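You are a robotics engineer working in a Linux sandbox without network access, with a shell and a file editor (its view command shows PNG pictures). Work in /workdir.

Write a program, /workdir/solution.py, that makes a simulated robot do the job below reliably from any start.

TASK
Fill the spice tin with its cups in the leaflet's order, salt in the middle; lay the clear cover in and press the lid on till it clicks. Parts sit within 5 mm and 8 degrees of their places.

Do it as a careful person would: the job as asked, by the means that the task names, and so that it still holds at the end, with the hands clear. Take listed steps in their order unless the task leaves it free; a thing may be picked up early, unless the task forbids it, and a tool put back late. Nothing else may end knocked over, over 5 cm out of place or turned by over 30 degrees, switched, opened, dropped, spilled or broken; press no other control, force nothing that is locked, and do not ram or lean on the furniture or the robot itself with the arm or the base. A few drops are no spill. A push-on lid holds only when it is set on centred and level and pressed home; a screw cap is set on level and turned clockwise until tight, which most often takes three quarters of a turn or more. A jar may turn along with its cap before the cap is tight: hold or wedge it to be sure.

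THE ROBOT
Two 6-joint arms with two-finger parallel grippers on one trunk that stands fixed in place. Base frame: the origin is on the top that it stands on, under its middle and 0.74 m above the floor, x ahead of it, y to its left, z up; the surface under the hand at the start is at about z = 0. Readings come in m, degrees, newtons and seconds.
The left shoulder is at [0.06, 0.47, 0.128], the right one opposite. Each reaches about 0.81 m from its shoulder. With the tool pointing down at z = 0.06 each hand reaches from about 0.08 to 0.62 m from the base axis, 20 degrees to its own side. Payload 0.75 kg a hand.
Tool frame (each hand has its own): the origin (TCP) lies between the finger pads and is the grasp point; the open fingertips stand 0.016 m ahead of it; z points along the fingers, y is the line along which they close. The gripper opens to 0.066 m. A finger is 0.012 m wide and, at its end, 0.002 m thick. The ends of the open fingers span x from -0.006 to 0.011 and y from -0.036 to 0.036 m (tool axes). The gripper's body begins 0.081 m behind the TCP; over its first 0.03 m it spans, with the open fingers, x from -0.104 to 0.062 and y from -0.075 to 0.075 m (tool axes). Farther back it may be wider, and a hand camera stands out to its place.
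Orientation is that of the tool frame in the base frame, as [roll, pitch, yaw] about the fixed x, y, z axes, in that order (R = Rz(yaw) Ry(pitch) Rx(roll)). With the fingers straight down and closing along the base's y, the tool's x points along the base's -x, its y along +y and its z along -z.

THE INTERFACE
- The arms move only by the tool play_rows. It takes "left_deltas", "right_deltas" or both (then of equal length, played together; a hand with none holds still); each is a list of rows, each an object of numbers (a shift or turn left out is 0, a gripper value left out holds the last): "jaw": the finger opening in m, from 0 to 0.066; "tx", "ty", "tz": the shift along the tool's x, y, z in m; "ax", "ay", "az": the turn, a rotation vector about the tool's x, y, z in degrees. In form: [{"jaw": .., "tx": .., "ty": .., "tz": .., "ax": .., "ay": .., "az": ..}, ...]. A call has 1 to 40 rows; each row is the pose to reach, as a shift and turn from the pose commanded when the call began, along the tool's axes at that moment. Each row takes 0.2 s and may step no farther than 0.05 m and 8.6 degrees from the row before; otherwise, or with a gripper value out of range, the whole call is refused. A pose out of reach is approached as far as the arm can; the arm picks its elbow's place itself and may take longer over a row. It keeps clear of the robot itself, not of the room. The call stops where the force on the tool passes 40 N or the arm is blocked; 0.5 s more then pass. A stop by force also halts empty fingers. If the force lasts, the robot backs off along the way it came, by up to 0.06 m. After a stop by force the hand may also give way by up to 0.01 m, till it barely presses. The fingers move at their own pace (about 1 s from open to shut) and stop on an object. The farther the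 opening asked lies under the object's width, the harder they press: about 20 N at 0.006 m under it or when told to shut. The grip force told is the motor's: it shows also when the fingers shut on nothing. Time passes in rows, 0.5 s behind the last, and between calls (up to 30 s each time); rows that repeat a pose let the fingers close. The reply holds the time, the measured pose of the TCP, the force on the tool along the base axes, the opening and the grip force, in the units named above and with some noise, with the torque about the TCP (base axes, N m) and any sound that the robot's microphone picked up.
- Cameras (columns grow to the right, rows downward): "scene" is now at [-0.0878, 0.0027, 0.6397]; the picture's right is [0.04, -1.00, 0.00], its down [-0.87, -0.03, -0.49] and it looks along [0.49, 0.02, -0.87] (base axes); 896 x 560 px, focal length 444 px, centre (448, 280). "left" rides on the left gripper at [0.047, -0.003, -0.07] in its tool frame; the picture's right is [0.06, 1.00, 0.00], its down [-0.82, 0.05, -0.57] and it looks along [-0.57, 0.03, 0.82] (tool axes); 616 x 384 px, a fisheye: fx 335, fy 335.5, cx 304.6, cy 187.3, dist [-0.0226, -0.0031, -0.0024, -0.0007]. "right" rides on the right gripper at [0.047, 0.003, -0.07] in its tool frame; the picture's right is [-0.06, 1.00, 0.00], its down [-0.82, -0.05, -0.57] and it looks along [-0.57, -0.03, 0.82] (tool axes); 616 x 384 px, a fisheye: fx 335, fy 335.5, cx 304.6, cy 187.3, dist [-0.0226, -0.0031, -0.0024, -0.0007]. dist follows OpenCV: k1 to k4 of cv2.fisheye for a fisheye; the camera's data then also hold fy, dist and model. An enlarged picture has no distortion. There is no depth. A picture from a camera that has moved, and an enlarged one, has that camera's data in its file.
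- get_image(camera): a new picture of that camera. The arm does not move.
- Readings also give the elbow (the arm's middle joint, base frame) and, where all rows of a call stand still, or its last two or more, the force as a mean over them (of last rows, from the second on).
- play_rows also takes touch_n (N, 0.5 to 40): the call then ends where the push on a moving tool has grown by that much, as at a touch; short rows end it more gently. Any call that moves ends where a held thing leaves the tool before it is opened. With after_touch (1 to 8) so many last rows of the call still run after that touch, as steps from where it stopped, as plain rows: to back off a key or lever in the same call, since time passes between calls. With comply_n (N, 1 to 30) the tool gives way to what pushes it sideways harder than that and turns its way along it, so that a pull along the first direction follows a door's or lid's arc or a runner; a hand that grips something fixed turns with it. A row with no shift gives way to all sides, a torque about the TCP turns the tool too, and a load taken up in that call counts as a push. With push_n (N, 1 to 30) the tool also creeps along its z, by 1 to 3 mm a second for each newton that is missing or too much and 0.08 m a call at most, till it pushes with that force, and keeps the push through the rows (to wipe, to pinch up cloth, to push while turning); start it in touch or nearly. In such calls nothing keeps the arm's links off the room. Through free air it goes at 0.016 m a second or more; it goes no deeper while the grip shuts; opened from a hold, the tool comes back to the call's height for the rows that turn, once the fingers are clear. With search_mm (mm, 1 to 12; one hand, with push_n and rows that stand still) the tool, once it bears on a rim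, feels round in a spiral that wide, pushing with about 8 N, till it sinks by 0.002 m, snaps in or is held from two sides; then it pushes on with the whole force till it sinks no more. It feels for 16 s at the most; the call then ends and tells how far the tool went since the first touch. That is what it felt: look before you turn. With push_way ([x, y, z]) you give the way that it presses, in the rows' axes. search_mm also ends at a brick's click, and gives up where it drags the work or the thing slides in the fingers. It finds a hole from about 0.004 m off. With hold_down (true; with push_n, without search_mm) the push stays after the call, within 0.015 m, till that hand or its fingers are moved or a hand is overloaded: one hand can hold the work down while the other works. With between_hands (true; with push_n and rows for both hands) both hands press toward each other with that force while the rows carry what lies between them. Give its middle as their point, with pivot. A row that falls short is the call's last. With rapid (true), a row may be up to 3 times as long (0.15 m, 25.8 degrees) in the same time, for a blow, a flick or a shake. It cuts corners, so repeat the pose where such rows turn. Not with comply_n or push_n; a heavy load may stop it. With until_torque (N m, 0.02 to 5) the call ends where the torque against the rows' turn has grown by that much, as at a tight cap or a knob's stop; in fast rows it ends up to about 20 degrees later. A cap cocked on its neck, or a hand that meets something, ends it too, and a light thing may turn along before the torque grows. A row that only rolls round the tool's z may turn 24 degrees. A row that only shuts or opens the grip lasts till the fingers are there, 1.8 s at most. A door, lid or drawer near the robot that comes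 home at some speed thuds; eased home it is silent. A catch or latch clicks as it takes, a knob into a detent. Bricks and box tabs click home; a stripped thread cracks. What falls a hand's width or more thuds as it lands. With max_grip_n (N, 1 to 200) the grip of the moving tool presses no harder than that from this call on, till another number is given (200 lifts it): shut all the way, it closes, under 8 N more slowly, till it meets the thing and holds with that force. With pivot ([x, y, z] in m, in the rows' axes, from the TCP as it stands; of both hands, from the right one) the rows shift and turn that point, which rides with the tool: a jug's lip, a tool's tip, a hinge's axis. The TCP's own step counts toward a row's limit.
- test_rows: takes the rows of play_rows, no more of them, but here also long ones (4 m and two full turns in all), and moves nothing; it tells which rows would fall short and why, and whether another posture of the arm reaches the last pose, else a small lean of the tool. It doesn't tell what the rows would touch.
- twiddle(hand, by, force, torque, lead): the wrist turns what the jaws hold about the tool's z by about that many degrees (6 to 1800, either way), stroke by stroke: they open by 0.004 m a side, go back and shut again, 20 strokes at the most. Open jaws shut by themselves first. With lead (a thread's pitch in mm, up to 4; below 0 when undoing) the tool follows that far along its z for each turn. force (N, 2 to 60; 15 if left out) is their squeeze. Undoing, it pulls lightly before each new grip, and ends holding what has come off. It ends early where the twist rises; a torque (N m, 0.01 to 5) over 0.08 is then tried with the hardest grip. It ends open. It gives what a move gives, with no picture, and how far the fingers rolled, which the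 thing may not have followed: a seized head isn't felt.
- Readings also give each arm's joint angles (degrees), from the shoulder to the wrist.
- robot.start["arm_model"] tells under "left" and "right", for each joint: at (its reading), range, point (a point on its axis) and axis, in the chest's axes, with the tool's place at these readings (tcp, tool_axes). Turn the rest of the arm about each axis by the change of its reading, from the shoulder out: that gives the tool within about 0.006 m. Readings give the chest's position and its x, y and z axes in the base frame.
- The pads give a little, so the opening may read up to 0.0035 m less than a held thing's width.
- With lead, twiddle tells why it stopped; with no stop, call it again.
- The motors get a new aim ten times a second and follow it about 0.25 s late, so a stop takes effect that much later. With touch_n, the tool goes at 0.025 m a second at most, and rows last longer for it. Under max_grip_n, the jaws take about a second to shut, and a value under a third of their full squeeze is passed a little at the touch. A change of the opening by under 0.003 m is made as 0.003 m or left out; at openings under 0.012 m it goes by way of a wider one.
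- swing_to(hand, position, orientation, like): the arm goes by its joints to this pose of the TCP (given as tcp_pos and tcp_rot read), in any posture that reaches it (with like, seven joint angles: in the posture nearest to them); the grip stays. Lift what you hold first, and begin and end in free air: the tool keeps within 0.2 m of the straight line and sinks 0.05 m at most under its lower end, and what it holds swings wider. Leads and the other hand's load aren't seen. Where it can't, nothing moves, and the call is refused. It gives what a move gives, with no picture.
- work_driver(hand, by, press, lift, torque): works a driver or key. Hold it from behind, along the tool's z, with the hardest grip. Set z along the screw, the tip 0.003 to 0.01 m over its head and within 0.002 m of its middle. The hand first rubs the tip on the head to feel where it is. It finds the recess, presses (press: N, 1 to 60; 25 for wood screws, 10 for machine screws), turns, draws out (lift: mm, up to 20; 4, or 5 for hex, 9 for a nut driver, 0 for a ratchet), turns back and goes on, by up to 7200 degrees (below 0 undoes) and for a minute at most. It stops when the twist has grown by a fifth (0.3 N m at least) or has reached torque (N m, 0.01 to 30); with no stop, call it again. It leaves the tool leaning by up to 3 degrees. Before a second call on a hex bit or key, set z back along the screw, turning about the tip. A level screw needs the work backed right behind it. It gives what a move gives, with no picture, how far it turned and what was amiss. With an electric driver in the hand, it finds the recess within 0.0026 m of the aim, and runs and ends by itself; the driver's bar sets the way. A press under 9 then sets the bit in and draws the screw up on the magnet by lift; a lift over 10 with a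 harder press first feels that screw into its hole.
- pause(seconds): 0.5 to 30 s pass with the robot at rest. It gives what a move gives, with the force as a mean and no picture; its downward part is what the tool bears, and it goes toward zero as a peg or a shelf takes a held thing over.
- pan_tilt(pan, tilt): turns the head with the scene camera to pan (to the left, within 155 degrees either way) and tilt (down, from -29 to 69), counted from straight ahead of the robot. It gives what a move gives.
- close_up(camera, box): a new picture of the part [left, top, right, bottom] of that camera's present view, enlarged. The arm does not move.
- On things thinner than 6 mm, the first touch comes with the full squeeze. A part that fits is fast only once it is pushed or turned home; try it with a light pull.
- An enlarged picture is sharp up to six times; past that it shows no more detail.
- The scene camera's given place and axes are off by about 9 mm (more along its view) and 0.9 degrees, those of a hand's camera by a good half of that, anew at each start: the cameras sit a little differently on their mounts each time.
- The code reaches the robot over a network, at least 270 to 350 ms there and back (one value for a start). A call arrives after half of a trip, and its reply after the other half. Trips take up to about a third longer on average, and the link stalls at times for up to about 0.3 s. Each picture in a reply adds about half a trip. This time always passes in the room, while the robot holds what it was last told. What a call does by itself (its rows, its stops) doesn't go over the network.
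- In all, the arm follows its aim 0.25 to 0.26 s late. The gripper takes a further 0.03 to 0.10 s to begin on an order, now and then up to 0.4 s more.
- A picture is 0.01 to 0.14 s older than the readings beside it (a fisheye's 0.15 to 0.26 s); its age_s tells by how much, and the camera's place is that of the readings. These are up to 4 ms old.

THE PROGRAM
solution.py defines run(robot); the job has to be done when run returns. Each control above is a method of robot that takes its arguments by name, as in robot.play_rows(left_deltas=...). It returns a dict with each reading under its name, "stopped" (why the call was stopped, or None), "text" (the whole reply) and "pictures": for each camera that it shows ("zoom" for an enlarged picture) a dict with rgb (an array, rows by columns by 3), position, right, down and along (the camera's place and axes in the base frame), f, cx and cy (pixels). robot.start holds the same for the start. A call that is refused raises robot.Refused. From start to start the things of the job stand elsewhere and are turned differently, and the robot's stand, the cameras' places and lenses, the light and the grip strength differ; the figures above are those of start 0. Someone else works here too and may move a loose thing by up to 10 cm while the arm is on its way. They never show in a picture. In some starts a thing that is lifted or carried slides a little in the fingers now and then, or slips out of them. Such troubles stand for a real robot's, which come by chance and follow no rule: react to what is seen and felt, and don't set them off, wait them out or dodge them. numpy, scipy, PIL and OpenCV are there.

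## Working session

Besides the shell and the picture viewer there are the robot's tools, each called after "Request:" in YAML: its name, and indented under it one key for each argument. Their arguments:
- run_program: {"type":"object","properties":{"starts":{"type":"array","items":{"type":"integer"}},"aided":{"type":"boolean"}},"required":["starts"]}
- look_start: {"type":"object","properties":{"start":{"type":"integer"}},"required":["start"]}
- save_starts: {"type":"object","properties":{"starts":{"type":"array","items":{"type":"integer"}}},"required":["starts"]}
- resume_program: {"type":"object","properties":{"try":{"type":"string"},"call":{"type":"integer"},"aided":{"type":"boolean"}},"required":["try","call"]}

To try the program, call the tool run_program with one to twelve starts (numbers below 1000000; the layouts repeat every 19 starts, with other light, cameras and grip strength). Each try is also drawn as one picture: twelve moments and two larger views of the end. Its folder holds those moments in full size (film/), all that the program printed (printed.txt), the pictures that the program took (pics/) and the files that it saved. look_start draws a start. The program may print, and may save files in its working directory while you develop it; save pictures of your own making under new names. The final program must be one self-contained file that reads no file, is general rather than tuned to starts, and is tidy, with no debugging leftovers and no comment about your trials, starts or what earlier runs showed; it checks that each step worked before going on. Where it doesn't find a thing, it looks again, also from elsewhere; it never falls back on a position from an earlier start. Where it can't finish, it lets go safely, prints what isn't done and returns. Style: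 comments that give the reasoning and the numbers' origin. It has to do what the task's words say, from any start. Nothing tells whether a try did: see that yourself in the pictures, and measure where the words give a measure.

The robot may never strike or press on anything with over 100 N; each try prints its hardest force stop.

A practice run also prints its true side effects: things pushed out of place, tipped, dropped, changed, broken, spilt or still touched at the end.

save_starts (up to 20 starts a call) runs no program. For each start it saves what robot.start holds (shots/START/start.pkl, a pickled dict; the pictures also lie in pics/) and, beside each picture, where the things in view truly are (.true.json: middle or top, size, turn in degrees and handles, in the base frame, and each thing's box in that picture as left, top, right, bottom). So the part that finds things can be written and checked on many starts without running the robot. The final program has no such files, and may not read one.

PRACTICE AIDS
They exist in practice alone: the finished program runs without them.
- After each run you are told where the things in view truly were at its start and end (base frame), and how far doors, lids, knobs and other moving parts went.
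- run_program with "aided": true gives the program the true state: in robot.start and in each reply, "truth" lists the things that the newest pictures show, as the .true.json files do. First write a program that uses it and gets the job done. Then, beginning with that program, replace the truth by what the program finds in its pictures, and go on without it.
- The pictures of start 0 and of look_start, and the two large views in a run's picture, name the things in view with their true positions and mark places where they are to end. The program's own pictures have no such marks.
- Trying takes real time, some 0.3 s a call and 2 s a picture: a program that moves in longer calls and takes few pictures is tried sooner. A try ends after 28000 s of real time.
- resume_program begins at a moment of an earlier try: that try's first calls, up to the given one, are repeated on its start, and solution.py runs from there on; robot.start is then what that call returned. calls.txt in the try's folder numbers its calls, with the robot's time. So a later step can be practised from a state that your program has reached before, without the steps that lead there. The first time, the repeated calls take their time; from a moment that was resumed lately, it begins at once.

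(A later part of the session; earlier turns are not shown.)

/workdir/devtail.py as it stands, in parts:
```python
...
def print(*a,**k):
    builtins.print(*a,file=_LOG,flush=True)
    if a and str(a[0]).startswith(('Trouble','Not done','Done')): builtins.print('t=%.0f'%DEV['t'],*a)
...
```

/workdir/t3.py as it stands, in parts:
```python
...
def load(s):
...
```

Request:
run_program:
  starts: [72,73,74,75,76,77]
  aided: true

```text
start 72: the program ran to its end; ended at 1881 s after 854 calls; force stops 0; side effects: none; picture: runs/032_start72/film.png
truly, at the start (base frame, m): round spice tin middle [0.315, -0.06, 0.043], turned -91.0 degrees; salt cup middle [0.21, -0.385, 0.031], turned -7.0 degrees; turmeric cup middle [0.193, 0.265, 0.027], turned -90.0 degrees; chilli cup middle [0.472, -0.061, 0.031], turned -91.0 degrees; oregano cup middle [0.245, -0.215, 0.031], turned -145.0 degrees; coriander cup middle [0.462, 0.025, 0.031], turned 171.0 degrees; peppercorn cup middle [0.228, 0.111, 0.031], turned 24.0 degrees; cumin cup middle [0.472, -0.149, 0.031], turned -91.0 degrees; clear cover middle [0.411, 0.171, 0.021], turned -91.0 degrees; spice tin lid middle [0.406, -0.293, 0.029], turned -91.0 degrees; dark wooden board middle [0.36, -0.06, 0.006], turned -91.0 degrees; red napkin middle [0.356, 0.435, 0.021], its own corners [[0.315, 0.455, 0.001], [0.341, 0.335, 0.003], [0.331, 0.495, 0.03], [0.366, 0.523, 0.001]], 20% lying open; spice tin leaflet middle [0.631, -0.068, 0.133], turned -91.0 degrees
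truly, at the end (base frame, m): round spice tin middle [0.312, -0.065, 0.043], turned -92.0 degrees; salt cup middle [0.31, -0.062, 0.035], turned 86.0 degrees; turmeric cup middle [0.363, -0.095, 0.035], turned 0.0 degrees; chilli cup middle [0.363, -0.037, 0.035], turned -116.0 degrees; oregano cup middle [0.312, -0.006, 0.035], turned -51.0 degrees; coriander cup middle [0.26, -0.035, 0.035], turned -114.0 degrees; peppercorn cup middle [0.259, -0.093, 0.035], turned -143.0 degrees; cumin cup middle [0.311, -0.12, 0.035], turned -146.0 degrees; clear cover middle [0.411, 0.171, 0.021], turned -91.0 degrees; spice tin lid middle [0.406, -0.293, 0.029], turned -91.0 degrees; red napkin middle [0.356, 0.442, 0.019], its own corners [[0.318, 0.461, 0.001], [0.311, 0.341, 0.003], [0.335, 0.501, 0.03], [0.367, 0.523, 0.001]], 20% lying open; red tape gun middle [0.159, 0.716, 0.029], turned 10.0 degrees
t=190 Trouble (laying): the right arm was stopped in row 8 (right hand): the held thing left the tool; the commanded pose is now the measured one
mouth ok 130mm; 
 turmeric t593 tilt 180 r 58 z 35 moved 3; mouth ok 3mm; t=892 Trouble: the left arm was stopped in row 4 (left hand): the held thing left the tool; the commanded pose is now the measured one
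mouth WRONG 345mm; 
 peppercorn t1395 tilt 180 r 60 z 35 moved 3; mouth ok 5mm;

start 73: the program ran to its end; ended at 862 s after 437 calls; force stops 0; side effects: none; picture: runs/032_start73/film.png
truly, at the start (base frame, m): round spice tin middle [0.27, -0.005, 0.043], turned -90.0 degrees; salt cup middle [0.143, -0.254, 0.026], turned 19.0 degrees; turmeric cup middle [0.117, 0.205, 0.019], turned 155.0 degrees; chilli cup middle [0.427, -0.005, 0.031], turned -90.0 degrees; oregano cup middle [0.145, -0.153, 0.027], turned -70.0 degrees; coriander cup middle [0.427, 0.083, 0.031], turned -90.0 degrees; peppercorn cup middle [0.198, 0.314, 0.031], turned 124.0 degrees; cumin cup middle [0.427, -0.093, 0.031], turned -90.0 degrees; clear cover middle [0.363, 0.227, 0.021], turned -90.0 degrees; spice tin lid middle [0.363, -0.237, 0.029], turned -90.0 degrees; red napkin middle [0.306, 0.485, 0.021], its own corners [[0.265, 0.505, 0.001], [0.291, 0.385, 0.003], [0.281, 0.545, 0.03], [0.316, 0.573, 0.001]], 20% lying open
truly, at the end (base frame, m): round spice tin middle [0.27, -0.005, 0.043], turned -90.0 degrees; salt cup middle [0.271, -0.005, 0.035], turned 171.0 degrees; turmeric cup middle [0.321, -0.036, 0.035], turned -135.0 degrees; chilli cup middle [0.322, 0.023, 0.035], turned -154.0 degrees; oregano cup middle [0.27, 0.054, 0.035], turned -91.0 degrees; coriander cup middle [0.219, 0.025, 0.035], turned -37.0 degrees; peppercorn cup middle [0.218, -0.034, 0.035], turned 140.0 degrees; cumin cup middle [0.268, -0.065, 0.035], turned -155.0 degrees; clear cover middle [0.363, 0.227, 0.021], turned -90.0 degrees; spice tin lid middle [0.363, -0.237, 0.029], turned -90.0 degrees; red napkin middle [0.306, 0.485, 0.021],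 its own corners [[0.265, 0.505, 0.001], [0.291, 0.385, 0.003], [0.281, 0.545, 0.03], [0.316, 0.573, 0.001]], 20% lying open; red tape gun middle [0.109, 0.766, 0.029], turned 10.0 degrees

 salt t229 tilt 180 r 1 z 35 moved 1; mouth ok 4mm; t=523 Trouble: the oregano is not where it was

start 74: the program ran to its end; ended at 1453 s after 666 calls; force stops 0; side effects: none; picture: runs/032_start74/film.png
truly, at the start (base frame, m): round spice tin middle [0.32, -0.055, 0.043], turned -90.0 degrees; salt cup middle [0.229, -0.359, 0.031], turned 87.0 degrees; turmeric cup middle [0.175, 0.045, 0.019], turned 143.0 degrees; chilli cup middle [0.477, -0.055, 0.031], turned -90.0 degrees; oregano cup middle [0.165, -0.095, 0.019], turned 11.0 degrees; coriander cup middle [0.477, 0.033, 0.031], turned -90.0 degrees; peppercorn cup middle [0.161, 0.148, 0.019], turned 65.0 degrees; cumin cup middle [0.477, -0.143, 0.031], turned -90.0 degrees; clear cover middle [0.333, 0.197, 0.021], turned 1.0 degrees; spice tin lid middle [0.413, -0.287, 0.029], turned -90.0 degrees; dark wooden board middle [0.365, -0.055, 0.006], turned -90.0 degrees; red napkin middle [0.356, 0.435, 0.021], its own corners [[0.315, 0.456, 0.001], [0.341, 0.335, 0.003], [0.331, 0.495, 0.03], [0.366, 0.523, 0.001]], 20% lying open; spice tin leaflet middle [0.632, -0.022, 0.133], turned -90.0 degrees
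truly, at the end (base frame, m): round spice tin middle [0.32, -0.056, 0.043], turned -90.0 degrees; salt cup middle [0.32, -0.056, 0.035], turned 33.0 degrees; turmeric cup middle [0.37, -0.086, 0.035], turned -136.0 degrees; chilli cup middle [0.372, -0.027, 0.035], turned -153.0 degrees; oregano cup middle [0.319, 0.003, 0.035], turned -82.0 degrees; coriander cup middle [0.269, -0.026, 0.035], turned -12.0 degrees; peppercorn cup middle [0.268, -0.085, 0.035], turned 126.0 degrees; cumin cup middle [0.319, -0.115, 0.035], turned -159.0 degrees; clear cover middle [0.333, 0.197, 0.021], turned 1.0 degrees; spice tin lid middle [0.413, -0.287, 0.029], turned -90.0 degrees; red napkin middle [0.356, 0.435, 0.021], its own corners [[0.315, 0.456, 0.001], [0.341, 0.335, 0.003], [0.331, 0.495, 0.03], [0.366, 0.523, 0.001]], 20% lying open; red tape gun middle [0.159, 0.716, 0.029], turned 10.0 degrees

 salt t220 tilt 180 r 249 z 31 moved 6; mouth ok 8mm; t=354 Trouble: the salt is not where it was
t=388 Trouble: the salt is not where it was

 oregano t602 tilt 180 r 248 z 31 moved 6; mouth ok 8mm; t=745 Trouble: the right arm was stopped in row 1 (right hand): the held thing left the tool; the commanded pose is now the measured one
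mouth ok 10mm; t=898 Trouble: the right arm was stopped in row 5 (right hand): the held thing left the tool; the commanded pose is now the measured one
mouth ok 23mm; t=1085 Trouble: the oregano is not where it was

start 75: the program ran to its end; ended at 1726 s after 788 calls; force stops 0; side effects: none; picture: runs/032_start75/film.png
truly, at the start (base frame, m): round spice tin middle [0.32, -0.055, 0.043], turned -90.0 degrees; salt cup middle [0.175, -0.073, 0.019], turned 95.0 degrees; turmeric cup middle [0.191, 0.253, 0.026], turned -100.0 degrees; chilli cup middle [0.477, -0.055, 0.031], turned -90.0 degrees; oregano cup middle [0.215, -0.342, 0.031], turned 135.0 degrees; coriander cup middle [0.477, 0.033, 0.031], turned -90.0 degrees; peppercorn cup middle [0.278, 0.301, 0.026], turned 16.0 degrees; cumin cup middle [0.477, -0.143, 0.031], turned -90.0 degrees; clear cover middle [0.413, 0.177, 0.021], turned -90.0 degrees; spice tin lid middle [0.413, -0.287, 0.029], turned -90.0 degrees; dark wooden board middle [0.365, -0.055, 0.006], turned -90.0 degrees; spice tin leaflet middle [0.628, -0.072, 0.133], turned -90.0 degrees; red napkin middle [0.356, 0.435, 0.021], its own corners [[0.315, 0.455, 0.001], [0.341, 0.335, 0.003], [0.331, 0.495, 0.03], [0.366, 0.523, 0.001]], 20% lying open
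truly, at the end (base frame, m): round spice tin middle [0.321, -0.047, 0.043], turned -91.0 degrees; salt cup middle [0.321, -0.047, 0.035], turned 95.0 degrees; turmeric cup middle [0.372, -0.078, 0.035], turned 165.0 degrees; chilli cup middle [0.371, -0.017, 0.035], turned -120.0 degrees; oregano cup middle [0.32, 0.013, 0.035], turned -152.0 degrees; coriander cup middle [0.269, -0.016, 0.035], turned -15.0 degrees; peppercorn cup middle [0.269, -0.075, 0.035], turned 172.0 degrees; cumin cup middle [0.32, -0.106, 0.035], turned 31.0 degrees; clear cover middle [0.413, 0.177, 0.021], turned -90.0 degrees; spice tin lid middle [0.413, -0.287, 0.029], turned -90.0 degrees; red napkin middle [0.356, 0.435, 0.021], its own corners [[0.315, 0.455, 0.001], [0.341, 0.335, 0.003], [0.331, 0.495, 0.03], [0.366, 0.523, 0.001]], 20% lying open; red tape gun middle [0.159, 0.716, 0.029], turned 10.0 degrees

 oregano t307 tilt 139 r 54 z 48 moved 14; mouth ok 15mm; 
 turmeric t905 tilt 180 r 145 z 31 moved 6; mouth ok 6mm; 
 cumin t1313 tilt 180 r 194 z 31 moved 6; mouth ok 8mm;

start 76: the program ran to its end; ended at 3595 s after 1212 calls; force stops 0; side effects: none; picture: runs/032_start76/film.png
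truly, at the start (base frame, m): round spice tin middle [0.32, -0.005, 0.043], turned -90.0 degrees; salt cup middle [0.186, -0.249, 0.025], turned 154.0 degrees; turmeric cup middle [0.223, 0.32, 0.031], turned 165.0 degrees; chilli cup middle [0.477, -0.005, 0.031], turned -90.0 degrees; oregano cup middle [0.196, -0.156, 0.027], turned 119.0 degrees; coriander cup middle [0.477, 0.083, 0.031], turned -90.0 degrees; peppercorn cup middle [0.198, 0.157, 0.027], turned 71.0 degrees; cumin cup middle [0.465, -0.084, 0.031], turned -13.0 degrees; clear cover middle [0.429, 0.279, 0.021], turned -90.0 degrees; spice tin lid middle [0.413, -0.237, 0.029], turned -90.0 degrees; dark wooden board middle [0.365, -0.005, 0.006], turned -90.0 degrees; red napkin middle [0.356, 0.485, 0.021], its own corners [[0.315, 0.506, 0.001], [0.341, 0.385, 0.003], [0.331, 0.545, 0.03], [0.366, 0.573, 0.001]], 20% lying open; spice tin leaflet middle [0.625, -0.005, 0.133], turned -90.0 degrees
truly, at the end (base frame, m): round spice tin middle [0.32, -0.004, 0.043], turned -90.0 degrees; salt cup middle [0.32, -0.004, 0.035], turned 66.0 degrees; turmeric cup middle [0.372, -0.035, 0.035], turned -50.0 degrees; chilli cup middle [0.373, 0.025, 0.035], turned -153.0 degrees; oregano cup middle [0.318, 0.054, 0.035], turned 57.0 degrees; coriander cup middle [0.269, 0.025, 0.035], turned -15.0 degrees; peppercorn cup middle [0.269, -0.033, 0.035], turned 59.0 degrees; cumin cup middle [0.319, -0.064, 0.035], turned -157.0 degrees; clear cover middle [0.429, 0.279, 0.021], turned -90.0 degrees; spice tin lid middle [0.413, -0.237, 0.029], turned -90.0 degrees; red napkin middle [0.356, 0.486, 0.021], its own corners [[0.315, 0.506, 0.001], [0.34, 0.384, 0.003], [0.331, 0.545, 0.03],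 [0.366, 0.573, 0.001]], 20% lying open; red tape gun middle [0.159, 0.766, 0.029], turned 10.0 degrees
t=105 Trouble: the salt is not where it was

 turmeric t414 tilt 180 r 59 z 35 moved 2; mouth WRONG 315mm; t=984 Trouble: the turmeric is not where it was
t=1806 Trouble: the turmeric was not found
t=2520 Trouble: the turmeric was not found
mouth ok 3mm; t=2964 Trouble (laying): the right arm stayed 119 mm short of its goal
mouth WRONG 10mm; t=3177 Trouble: the left arm stayed 96 mm short of its goal
mouth WRONG 702mm; t=3343 Trouble: the coriander is not where it was
mouth ok 12mm;

start 77: the program ran to its end; ended at 1651 s after 746 calls; force stops 0; side effects: none; picture: runs/032_start77/film.png
truly, at the start (base frame, m): round spice tin middle [0.22, -0.005, 0.043], turned -90.0 degrees; salt cup middle [0.061, -0.161, 0.019], turned 135.0 degrees; turmeric cup middle [0.135, 0.282, 0.031], turned 87.0 degrees; chilli cup middle [0.377, -0.005, 0.031], turned -90.0 degrees; oregano cup middle [0.095, -0.303, 0.027], turned -176.0 degrees; coriander cup middle [0.377, 0.083, 0.031], turned -90.0 degrees; peppercorn cup middle [0.064, 0.153, 0.019], turned 12.0 degrees; cumin cup middle [0.377, -0.093, 0.031], turned -90.0 degrees; clear cover middle [0.313, 0.227, 0.021], turned -90.0 degrees; spice tin lid middle [0.277, -0.298, 0.029], turned -92.0 degrees; dark wooden board middle [0.265, -0.005, 0.006], turned -90.0 degrees; spice tin leaflet middle [0.525, -0.005, 0.133], turned -90.0 degrees; red napkin middle [0.256, 0.485, 0.021], its own corners [[0.215, 0.505, 0.001], [0.241, 0.385, 0.003], [0.231, 0.545, 0.03], [0.266, 0.573, 0.001]], 20% lying open
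truly, at the end (base frame, m): round spice tin middle [0.221, -0.001, 0.043], turned -87.0 degrees; salt cup middle [0.22, 0.0, 0.035], turned 83.0 degrees; turmeric cup middle [0.273, -0.029, 0.035], turned -150.0 degrees; chilli cup middle [0.271, 0.031, 0.035], turned 67.0 degrees; oregano cup middle [0.221, 0.057, 0.035], turned 124.0 degrees; coriander cup middle [0.168, 0.027, 0.035], turned 70.0 degrees; peppercorn cup middle [0.172, -0.033, 0.035], turned -1.0 degrees; cumin cup middle [0.224, -0.059, 0.035], turned -124.0 degrees; clear cover middle [0.313, 0.227, 0.021], turned -90.0 degrees; spice tin lid middle [0.277, -0.298, 0.029], turned -92.0 degrees; red napkin middle [0.256, 0.485, 0.021], its own corners [[0.215, 0.505, 0.001], [0.241, 0.385, 0.003], [0.231, 0.545, 0.03], [0.266, 0.573, 0.001]], 20% lying open; red tape gun middle [0.059, 0.766, 0.029], turned 10.0 degrees

 oregano t326 tilt 124 r 55 z 49 moved 16; mouth ok 15mm; 
 chilli t775 tilt 180 r 60 z 35 moved 2; mouth WRONG 9mm; mouth WRONG 4mm;
```

```bash
cd /workdir && python - <<'EOF'
import pickle,glob
for r in sorted(glob.glob('runs/032*')):
    T=pickle.load(open(r+'/dev.pkl','rb'))['truth']; print(r,[round(t['tilt']) for n,t in T.items() if 'cup' in n])
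EOF
for s in 74 76 77; do echo == $s; grep -n "MOUTH\|PUT\|Trouble\|FILL\|LAY\|<sight \|mouth_first\|<<listcomp\|reach" runs/032_start$s/log.txt | grep -v mouth_first | cut -c1-190 | sed 's/  */ /g' | awk 'NR>0' | head -${N:-75}; done
```

```text
runs/032_start72 [0, 0, 0, 0, 0, 0, 0]
runs/032_start73 [0, 0, 0, 0, 0, 0, 0]
runs/032_start74 [0, 0, 0, 0, 0, 0, 0]
runs/032_start75 [0, 0, 0, 0, 0, 0, 0]
runs/032_start76 [0, 0, 0, 0, 0, 0, 0]
runs/032_start77 [0, 0, 0, 0, 0, 0, 0]
== 74
19: fit 041_right fit_part<sight q 0.61 shift [-3.3 5.7 0.3] turn [0.1 0.6 0. ]
21: fit 043_right fit_part<sight q 0.54 shift [ 0.5 -0.2 0.3] turn [0.6 0.3 0. ]
28:PUT right [ 0.256 -0.202 0.042] [-0.88 -0.48 0. ] held axis [ 0.71 -0. -0.7 ]
36: fit 063_right fit_part<sight q 0.42 shift [-2.8 1.1 -0.1] turn [-1. 1.9 1. ]
38: fit 065_right fit_part<sight q 0.40 shift [-0.2 -0. 0.5] turn [ 0. -0. 0.1]
43:PUT right [ 0.244 -0.235 0.044] [-0.25 0.97 0. ] held axis [-1. 0. 0.09]
51: fit 084_right fit_part<sight q 0.41 shift [ 0.5 1.1 -4.4] turn [-1.8 -0.5 1.2]
53: fit 086_right fit_part<sight q 0.32 shift [ 1. -1. -1.1] turn [ 0.5 0.1 -1.3]
62:PUT right [ 0.244 -0.294 0.035] [0. 0. 1.] held axis [ 0.82 -0. -0.57]
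73:FILL salt
482:MOUTH found [ 0.245 -0.297 0.028] [ 0. -0.02 -1. ] known [ 0.244 -0.294 0.035] [-0. -0. -1.] views 4
483: fit 140_right fit_part<sight q 0.42 shift [-1.2 3. 0.5] turn [1. 0.1 0. ]
485: fit 142_right fit_part<sight q 0.40 shift [ 0.3 -0.2 1.1] turn [ 0.2 -0.1 0. ]
490:PUT right [ 0.244 -0.294 0.045] [-0.23 0.97 0. ] held axis [0.71 0. 0.7 ]
498: fit 162_right fit_part<sight q 0.08 shift [ 1.1 -0.5 4.8] turn [-2. -0.5 -0.6]
499:Trouble: the salt is not where it was
505:FILL salt
516: fit 181_right fit_part<sight q 0.61 shift [-4. 5.2 0.4] turn [-0.8 0.1 0. ]
518: fit 183_right fit_part<sight q 0.06 shift [11. -3.4 5.6] turn [ 0.3 -3.5 0. ]
519:Trouble: the salt is not where it was
525:FILL salt
536: fit 202_right fit_part<sight q 0.66 shift [-3.2 3.3 0.7] turn [0.3 0.3 0. ]
538: fit 204_right fit_part<sight q 0.66 shift [0.2 0.4 0.3] turn [0.1 0.2 0. ]
578: fit 234_right fit_part<sight q 0.55 shift [-1. 3.9 2.3] turn [0.3 0.3 0. ]
580: fit 236_right fit_part<sight q 0.58 shift [ 0.3 -0.1 -0.1] turn [0.3 0.4 0. ]
587:PUT right [ 0.154 -0.146 0.03 ] [ 0.11 -0.99 0. ] held axis [-0.7 -0. -0.72]
595: fit 257_right fit_part<sight q 0.53 shift [ 2.1 -4.3 -0.5] turn [-2.3 -0.3 -0.9]
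597: fit 259_right fit_part<sight q 0.52 shift [0.1 0. 1.3] turn [ 0.6 0.1 -0.1]
602:PUT right [ 0.244 -0.235 0.045] [-0.25 0.97 0. ] held axis [-1. 0. 0.09]
610: fit 278_right fit_part<sight q 0.42 shift [-0.5 1.1 -4. ] turn [-2.8 -0.7 1.4]
612: fit 280_right fit_part<sight q 0.32 shift [ 1.5 -1.1 -1.4] turn [ 0.2 0. -1. ]
616:PUT right [ 0.244 -0.294 0.035] [0. 0. 1.] held axis [ 0.82 0. -0.58]
631:FILL oregano
1200:MOUTH found [ 0.246 -0.296 0.028] [-0.02 -0.02 -1. ] known [ 0.244 -0.294 0.035] [-0. -0. -1.] views 4
1201: fit 339_right fit_part<sight q 0.40 shift [-1.1 3.1 0.8] turn [ 0.9 -1. 0. ]
1203: fit 341_right fit_part<sight q 0.39 shift [ 0.8 -0.8 0.9] turn [ 0.2 -0.3 0. ]
1210:Trouble: the right arm was stopped in row 1 (right hand): the held thing left the tool; the commanded pose is now the measured one
1220:FILL oregano
1789:MOUTH found [ 0.238 -0.294 0.027] [-0.02 -0.02 -1. ] known [ 0.244 -0.294 0.035] [-0. -0. -1.] views 4
1790: fit 393_right fit_part<sight q 0.50 shift [2. 0.9 2.2] turn [ 0.4 -1.3 0. ]
1792: fit 395_right fit_part<sight q 0.49 shift [-0. -0. 0.3] turn [ 0.1 0.1 -0. ]
1798:Trouble: the right arm was stopped in row 5 (right hand): the held thing left the tool; the commanded pose is now the measured one
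1809:FILL oregano
2378:MOUTH found [ 0.23 -0.31 0.027] [-0.05 0. -1. ] known [ 0.244 -0.294 0.035] [-0. -0. -1.] views 4
2379: fit 446_right fit_part<sight q 0.50 shift [1.4 1.8 3.6] turn [ 0.9 -2.3 -0.1]
2381: fit 448_right fit_part<sight q 0.43 shift [ 1.2 -2.2 -0.5] turn [-0.9 -0.1 0. ]
2386:PUT right [ 0.245 -0.294 0.045] [-0.23 0.97 0. ] held axis [0.71 0. 0.71]
2393: fit 466_right fit_part<sight q 0.16 shift [ 9.2 -4.5 -2.2] turn [-7.1 -1.7 -3.6]
2394:Trouble: the oregano is not where it was
2404:FILL oregano
2415: fit 485_right fit_part<sight q 0.64 shift [-3.9 4.4 0.4] turn [0.4 0.5 0. ]
2417: fit 487_right fit_part<sight q 0.60 shift [0.4 0.4 0.2] turn [0.2 0.6 0. ]
2457:FILL chilli
2468: fit 517_right fit_part<sight q 0.63 shift [-3.2 -1.4 -0.2] turn [0.4 0.6 0. ]
2470: fit 519_right fit_part<sight q 0.64 shift [-0.1 0.4 0.3] turn [0.3 0.5 0. ]
2507:FILL turmeric
2518: fit 552_left fit_part<sight q 0.55 shift [5.1 2.6 0.3] turn [0.3 0.6 0. ]
2520: fit 554_left fit_part<sight q 0.54 shift [0.5 0.4 0.5] turn [0.5 0.3 0. ]
2556:FILL cumin
2567: fit 584_right fit_part<sight q 0.69 shift [-3.4 0.5 1.2] turn [0.2 1.2 0. ]
2569: fit 586_right fit_part<sight q 0.72 shift [-0.4 0.6 0.2] turn [-1.4 -1.1 0. ]
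2609:FILL peppercorn
2620: fit 618_right fit_part<sight q 0.46 shift [2.8 0.3 1.5] turn [0.1 0.1 0. ]
2622: fit 620_right fit_part<sight q 0.46 shift [ 0.4 -0.2 1. ] turn [0.1 0.2 0. ]
2662:FILL coriander
2673: fit 650_right fit_part<sight q 0.70 shift [-2. -1.9 -0.8] turn [0.3 0.2 0. ]
2675: fit 652_right fit_part<sight q 0.66 shift [0.3 0.1 0.6] turn [0.2 0.2 0. ]
== 76
9:FILL salt
60: fit 043_right fit_part<sight q 0.07 shift [-2.9 -0. -1.1] turn [-3.1 2.8 0. ]
61:Trouble: the salt is not where it was
67:FILL salt
78: fit 062_right fit_part<sight q 0.67 shift [2.4 2.8 2.2] turn [0.4 0.2 0. ]
80: fit 064_right fit_part<sight q 0.69 shift [-0.3 -0.1 0.2] turn [0.3 0.2 0. ]
109:FILL oregano
160: fit 093_right fit_part<sight q 0.58 shift [1.4 1.7 1.5] turn [-0.1 -0. 0. ]
162: fit 095_right fit_part<sight q 0.62 shift [-0. -0. 0.2] turn [-0. 0.1 0. ]
192:FILL chilli
203: fit 123_right fit_part<sight q 0.71 shift [-1.7 -1.7 1.1] turn [0.6 0.1 0. ]
205: fit 125_right fit_part<sight q 0.70 shift [-0.2 -0.3 0.1] turn [0.5 0.1 0. ]
247: fit 153_left fit_part<sight q 0.57 shift [-6.9 -4.5 1.2] turn [-0.1 0.5 0. ]
249: fit 155_left fit_part<sight q 0.61 shift [0.4 0.1 1. ] turn [0.1 0.6 0. ]
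256:PUT left [0.3 0.297 0.042] [-0.06 1. 0. ] held axis [ 0.71 -0.01 -0.71]
264: fit 175_left fit_part<sight q 0.36 shift [ 2.9 -0.8 0.9] turn [ 0.6 0. -0.4]
266: fit 177_left fit_part<sight q 0.36 shift [-0.2 -0.2 0.3] turn [-0.3 -0. -0. ]
271:PUT left [0.273 0.296 0.035] [0. 0. 1.] held axis [-0.82 -0. -0.57]
279: fit 196_left fit_part<sight q 0.67 shift [-2.7 -2.7 -2.7] turn [0.7 0.8 0. ]
281: fit 198_left fit_part<sight q 0.64 shift [-0.2 0.2 0.3] turn [0. 0.1 0. ]
286:PUT left [ 0.389 -0.031 0.039] [ 0. 0. -1.] held axis [ 0.26 -0. 0.97]
310:FILL turmeric
2599:MOUTH found [ 0.264 -0.321 0.034] [0.02 1. 0.03] known [ 0.389 -0.031 0.035] [-0. -0. -1.] views 4
2600: fit 369_right fit_part<sight q 0.13 shift [ 6.3 -5.5 -1.4] turn [ 0.7 0. -1.1]
2601:Trouble: the turmeric is not where it was
2624:FILL turmeric
5825:Trouble: the turmeric was not found
5845:FILL turmeric
8646:Trouble: the turmeric was not found
8665:FILL turmeric
9074:MOUTH found [ 0.391 -0.032 0.033] [-0.02 -0.01 -1. ] known [ 0.389 -0.031 0.035] [-0. -0. -1.] views 4
9075: fit 798_left fit_part<sight q 0.38 shift [0.4 1.2 0.7] turn [ 1.4 -1.1 -0. ]
9077: fit 800_left fit_part<sight q 0.35 shift [-4. 5. 3.4] turn [-2. -0.1 -0. ]
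9082:PUT left [0.273 0.237 0.045] [-0.29 -0.96 -0. ] held axis [ 0.58 -0. 0.82]
9090: fit 819_left fit_part<sight q 0.54 shift [ 1.9 -5. -2.2] turn [-1.3 0.4 -0.4]
9092: fit 821_left fit_part<sight q 0.55 shift [-0.6 0.1 -0. ] turn [ 0.2 -0.1 -0.1]
9097:PUT left [0.273 0.237 0.035] [0. 0. 1.] held axis [-0.71 -0. -0.71]
9118:FILL turmeric
9129: fit 847_left fit_part<sight q 0.53 shift [-5.8 -4.2 2.7] turn [0.1 0.1 0. ]
9131: fit 849_left fit_part<sight q 0.57 shift [-0.4 0. -0.1] turn [0.1 0.2 0. ]
9171:FILL cumin
9182: fit 883_right fit_part<sight q 0.63 shift [-2.8 -0.5 1.1] turn [ 0.6 -0.1 0. ]
9184: fit 885_right fit_part<sight q 0.65 shift [ 0. -0.2 0.6] turn [ 0.4 -0. 0. ]
9218:FILL peppercorn
9269: fit 911_left fit_part<sight q 0.59 shift [-2.8 -4.9 2.8] turn [ 0.8 -0.2 0. ]
9271: fit 913_left fit_part<sight q 0.62 shift [-0.4 0.1 0.9] turn [0. 0.1 0. ]
9320: fit 942_left fit_part<sight q 0.49 shift [-5.6 4.4 -0.2] turn [0.6 0.4 0. ]
9322: fit 944_left fit_part<sight q 0.41 shift [ 0. -0.8 0.2] turn [0.2 0.3 0. ]
9333:PUT left [0.472 0.063 0.042] [-0.14 0.99 0. ] held axis [-0.71 0. -0.7 ]
9340: fit 968_left fit_part<sight q 0.41 shift [ 1.1 0.8 -1. ] turn [2.2 0.3 1.1]
9342: fit 970_left fit_part<sight q 0.44 shift [-0.2 -0.1 0. ] turn [ 0.1 0. -0.4]
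9347:PUT left [ 0.493 -0.003 0.045] [-0.68 -0.73 -0. ] held axis [-0.97 -0. 0.26]
9354: [980] right hand out of reach, approached as far as the arm can: row 33 (row 33: joint 6 at its end (1 is at the shoulder); short by 0.01 m and 3.0 degrees)
9355:Trouble (laying): the right arm stayed 119 mm short of its goal
9381:FILL coriander
10110:MOUTH found [ 0.496 -0.011 0.039] [0.66 0.75 0.05] known [ 0.493 -0.003 0.045] [-0.68 -0.73 -0. ] views 4
10111: fit 1040_right fit_part<sight q 0.53 shift [-1. -0.9 0.5] turn [-0.3 0.3 -0.3]
10113: fit 1042_right fit_part<sight q 0.44 shift [ 0.5 0.7 -2.4] turn [-0.6 0.5 0.3]
10122:PUT right [ 0.493 -0.003 0.045] [-0.67 0.74 0. ] held axis [-0.96 0.01 0.27]
10129: [1055] left hand out of reach, approached as far as the arm can: row 35 (row 35: joint 6 at its end (1 is at the shoulder); short by 0.005 m and 2.0 degrees)
10130:Trouble: the left arm stayed 96 mm short of its goal
10156:FILL coriander
10885:MOUTH found [ 0.092 -0.58 0.032] [-0.02 -0.95 0.32] known [ 0.493 -0.003 0.045] [-0.67 0.74 0. ] views 4
10886: fit 1116_right fit_part<sight q 0.17 shift [ 7.3 1.6 -0.5] turn [2.9 2.1 6.4]
10887:Trouble: the coriander is not where it was
10914:FILL coriander
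11642:MOUTH found [0.497 0.006 0.038] [-0.69 0.72 0.03] known [ 0.493 -0.003 0.045] [-0.67 0.74 0. ] views 4
11643: fit 1168_left fit_part<sight q 0.54 shift [-1.1 0.3 1.4] turn [ 0.2 0.2 -0. ]
11645: fit 1170_left fit_part<sight q 0.56 shift [0.1 0.2 0.5] turn [ 0. 0. -0.1]
11650:PUT left [0.346 0.176 0.035] [0. 0. 1.] held axis [ 0.82 -0. -0.57]
11678:FILL coriander
11689: fit 1197_left fit_part<sight q 0.57 shift [-4.8 -1.5 2.2] turn [0.5 0.4 0. ]
11691: fit 1199_left fit_part<sight q 0.61 shift [-0.2 0.2 0.2] turn [0.4 0.1 0. ]
== 77
9:FILL salt
20: fit 043_right fit_part<sight q 0.68 shift [ 4.4 -0.5 2.4] turn [-0.1 0.3 0. ]
22: fit 045_right fit_part<sight q 0.71 shift [0.7 0.1 0.6] turn [-0.1 0.3 0. ]
103: fit 076_right fit_part<sight q 0.68 shift [1.6 1.7 2.8] turn [-0. -0.2 0. ]
105: fit 078_right fit_part<sight q 0.70 shift [ 0.2 -0. 0.7] turn [-0.1 -0. 0. ]
112:PUT right [ 0.145 -0.222 0.042] [ 0.85 -0.53 0. ] held axis [ 0.82 0. -0.57]
120: fit 098_right fit_part<sight q 0.43 shift [-1. 3. 1.5] turn [-1.1 -1.8 0.2]
122: fit 100_right fit_part<sight q 0.36 shift [ 1.8 -1.1 8.1] turn [ 0.7 1.1 -0.6]
127:PUT right [ 0.146 -0.221 0.045] [-0.12 0.99 0. ] held axis [-1. -0.01 0.09]
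134: fit 119_right fit_part<sight q 0.33 shift [-2.5 2.8 -3. ] turn [-1.9 -0.2 0.2]
136: fit 121_right fit_part<sight q 0.39 shift [ 0.2 1.7 -0.7] turn [-2.3 -0.3 0.2]
141:PUT right [ 0.146 -0.221 0.035] [0. 0. 1.] held axis [ 0.71 -0. -0.71]
149: fit 140_right fit_part<sight q 0.63 shift [ 1.1 -0.3 -2.8] turn [-0.9 -0.2 -0. ]
151: fit 142_right fit_part<sight q 0.49 shift [ 0.2 -0.9 0.7] turn [-0.1 0.1 -0. ]
156:PUT right [0.211 0.078 0.039] [ 0. 0. -1.] held axis [ 0.26 -0. 0.97]
173:FILL oregano
582:MOUTH found [0.218 0.081 0.048] [-0.08 0.83 -0.55] known [0.211 0.078 0.035] [-0. -0. -1.] views 4
583: fit 192_right fit_part<sight q 0.47 shift [-1. -2. -0.8] turn [-0.1 0.6 1. ]
585: fit 194_right fit_part<sight q 0.42 shift [ 0.4 -0.7 0.5] turn [0.2 0.1 0. ]
590:PUT right [ 0.368 -0.159 0.045] [-0.44 0.9 0. ] held axis [-0.7 0. 0.71]
597: fit 212_right fit_part<sight q 0.56 shift [-8.7 -5.4 -4.7] turn [2. 1. 4.]
599: fit 214_right fit_part<sight q 0.61 shift [-0. 0.1 0.8] turn [ 0.1 0. -0.1]
604:PUT right [ 0.368 -0.159 0.035] [0. 0. 1.] held axis [ 0.7 0. -0.71]
615:FILL oregano
616: fit 238_left fit_part<sight q 0.45 shift [1.7 1.8 0.2] turn [-0.5 0.6 0. ]
618: fit 240_left fit_part<sight q 0.50 shift [-0. 0.2 0.7] turn [-1.1 0.3 0. ]
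631:FILL oregano
642: fit 257_right fit_part<sight q 0.47 shift [-1.5 0.1 1.7] turn [0.5 0.3 0. ]
644: fit 259_right fit_part<sight q 0.51 shift [-0.2 -0.4 1.2] turn [0.4 0.1 0. ]
684: fit 287_right fit_part<sight q 0.63 shift [ 1.6 -4. 3.3] turn [-0. 0.2 0. ]
686: fit 289_right fit_part<sight q 0.65 shift [ 0.1 -0. 0.3] turn [0. 0.2 0. ]
693:PUT right [ 0.288 -0.119 0.042] [ 0.05 -1. 0. ] held axis [ 0.73 -0.01 -0.68]
701: fit 309_right fit_part<sight q 0.36 shift [-7. 4.2 -6. ] turn [-1.7 -0.1 0.1]
703: fit 311_right fit_part<sight q 0.41 shift [ 0. -0.8 4.2] turn [0.6 0. 0.4]
708:PUT right [ 0.368 -0.159 0.045] [-0.44 0.9 0. ] held axis [-1. -0. -0.09]
715: fit 329_right fit_part<sight q 0.38 shift [-1.3 -1.5 -5.4] turn [-3.5 -1.7 4.3]
717: fit 331_right fit_part<sight q 0.36 shift [ 0.5 -0.1 -1.7] turn [-0.4 -0.6 -4.1]
726:PUT right [ 0.368 -0.159 0.035] [0. 0. 1.] held axis [ 0.71 0. -0.71]
733: fit 354_right fit_part<sight q 0.56 shift [ 1.1 4.2 -3. ] turn [-0.7 0. -0. ]
735: fit 356_right fit_part<sight q 0.52 shift [-0.1 -1.1 2.7] turn [ 3.5 1.6 -0. ]
740:PUT right [0.264 0.055 0.039] [ 0. 0. -1.] held axis [0.17 0. 0.98]
763:FILL chilli
2052:MOUTH found [0.263 0.06 0.028] [ 0.03 -0.02 1. ] known [0.264 0.055 0.035] [-0. -0. -1.] views 4
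2053: fit 460_left fit_part<sight q 0.37 shift [3.3 1.6 3.4] turn [-0.9 2.4 0. ]
2055: fit 462_left fit_part<sight q 0.33 shift [0.1 0.2 1. ] turn [-0. 0.2 0. ]
2062:PUT left [0.363 0.019 0.035] [0. 0. 1.] held axis [-0.24 0.03 -0.97]
2080:FILL chilli
2607:MOUTH found [0.363 0.017 0.031] [-0.02 0.02 -1. ] known [0.363 0.019 0.035] [0. 0. 1.] views 3
2608: fit 511_right fit_part<sight q 0.69 shift [ 2.7 -3.4 0.5] turn [-2. -0.9 0. ]
2610: fit 513_right fit_part<sight q 0.74 shift [ 0. -0.4 0.6] turn [-0.2 -0.2 0. ]
2616:PUT right [ 0.365 -0.159 0.045] [-0.44 0.9 0. ] held axis [-0.7 -0. 0.71]
2624: fit 534_right fit_part<sight q 0.53 shift [ 7.1 5.6 -6.5] turn [ 0. 0. -5.1]
2626: fit 536_right fit_part<sight q 0.66 shift [0. 0.4 0.8] turn [ 0.2 0.1 -0.2]
2631:PUT right [ 0.365 -0.159 0.035] [0. 0. 1.] held axis [ 0.71 0. -0.71]
2648:FILL chilli
2659: fit 562_right fit_part<sight q 0.50 shift [-2.1 0.5 3.4] turn [0.2 0.3 0. ]
2661: fit 564_right fit_part<sight q 0.50 shift [-0.3 -0.5 0. ] turn [0.2 0.4 0. ]
2693:FILL turmeric
2704: fit 592_left fit_part<sight q 0.54 shift [ 6.4 -2.1 3.2] turn [-0.6 -0.3 0. ]
2706: fit 594_left fit_part<sight q 0.53 shift [0.3 0.5 0.2] turn [-0.4 -0.2 0. ]
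2747:FILL cumin
2758: fit 629_left fit_part<sight q 0.39 shift [0.7 1.9 2. ] turn [ 0.1 -0.6 0. ]
2760: fit 631_left fit_part<sight q 0.45 shift [0.1 0.1 0.2] turn [ 0.1 -0.6 0. ]
2805:FILL peppercorn
2806: fit 664_left fit_part<sight q 0.54 shift [ 3.7 0.8 -8.8] turn [-1.6 0.1 0. ]
2808: fit 666_left fit_part<sight q 0.59 shift [-0.6 0.7 10.2] turn [-0.3 1.5 0. ]
2828:FILL peppercorn
2839: fit 682_left fit_part<sight q 0.50 shift [6.9 0.2 2. ] turn [-0.3 -0.8 0. ]
2841: fit 684_left fit_part<sight q 0.50 shift [0.7 0.6 0.3] turn [-0.4 -0.7 0. ]
2887:FILL coriander
2898: fit 720_left fit_part<sight q 0.57 shift [ 0.2 -0.7 2. ] turn [0. 0.1 0. ]
2900: fit 722_left fit_part<sight q 0.54 shift [ 0.3 0.3 -0.1] turn [0.3 0. 0. ]
```

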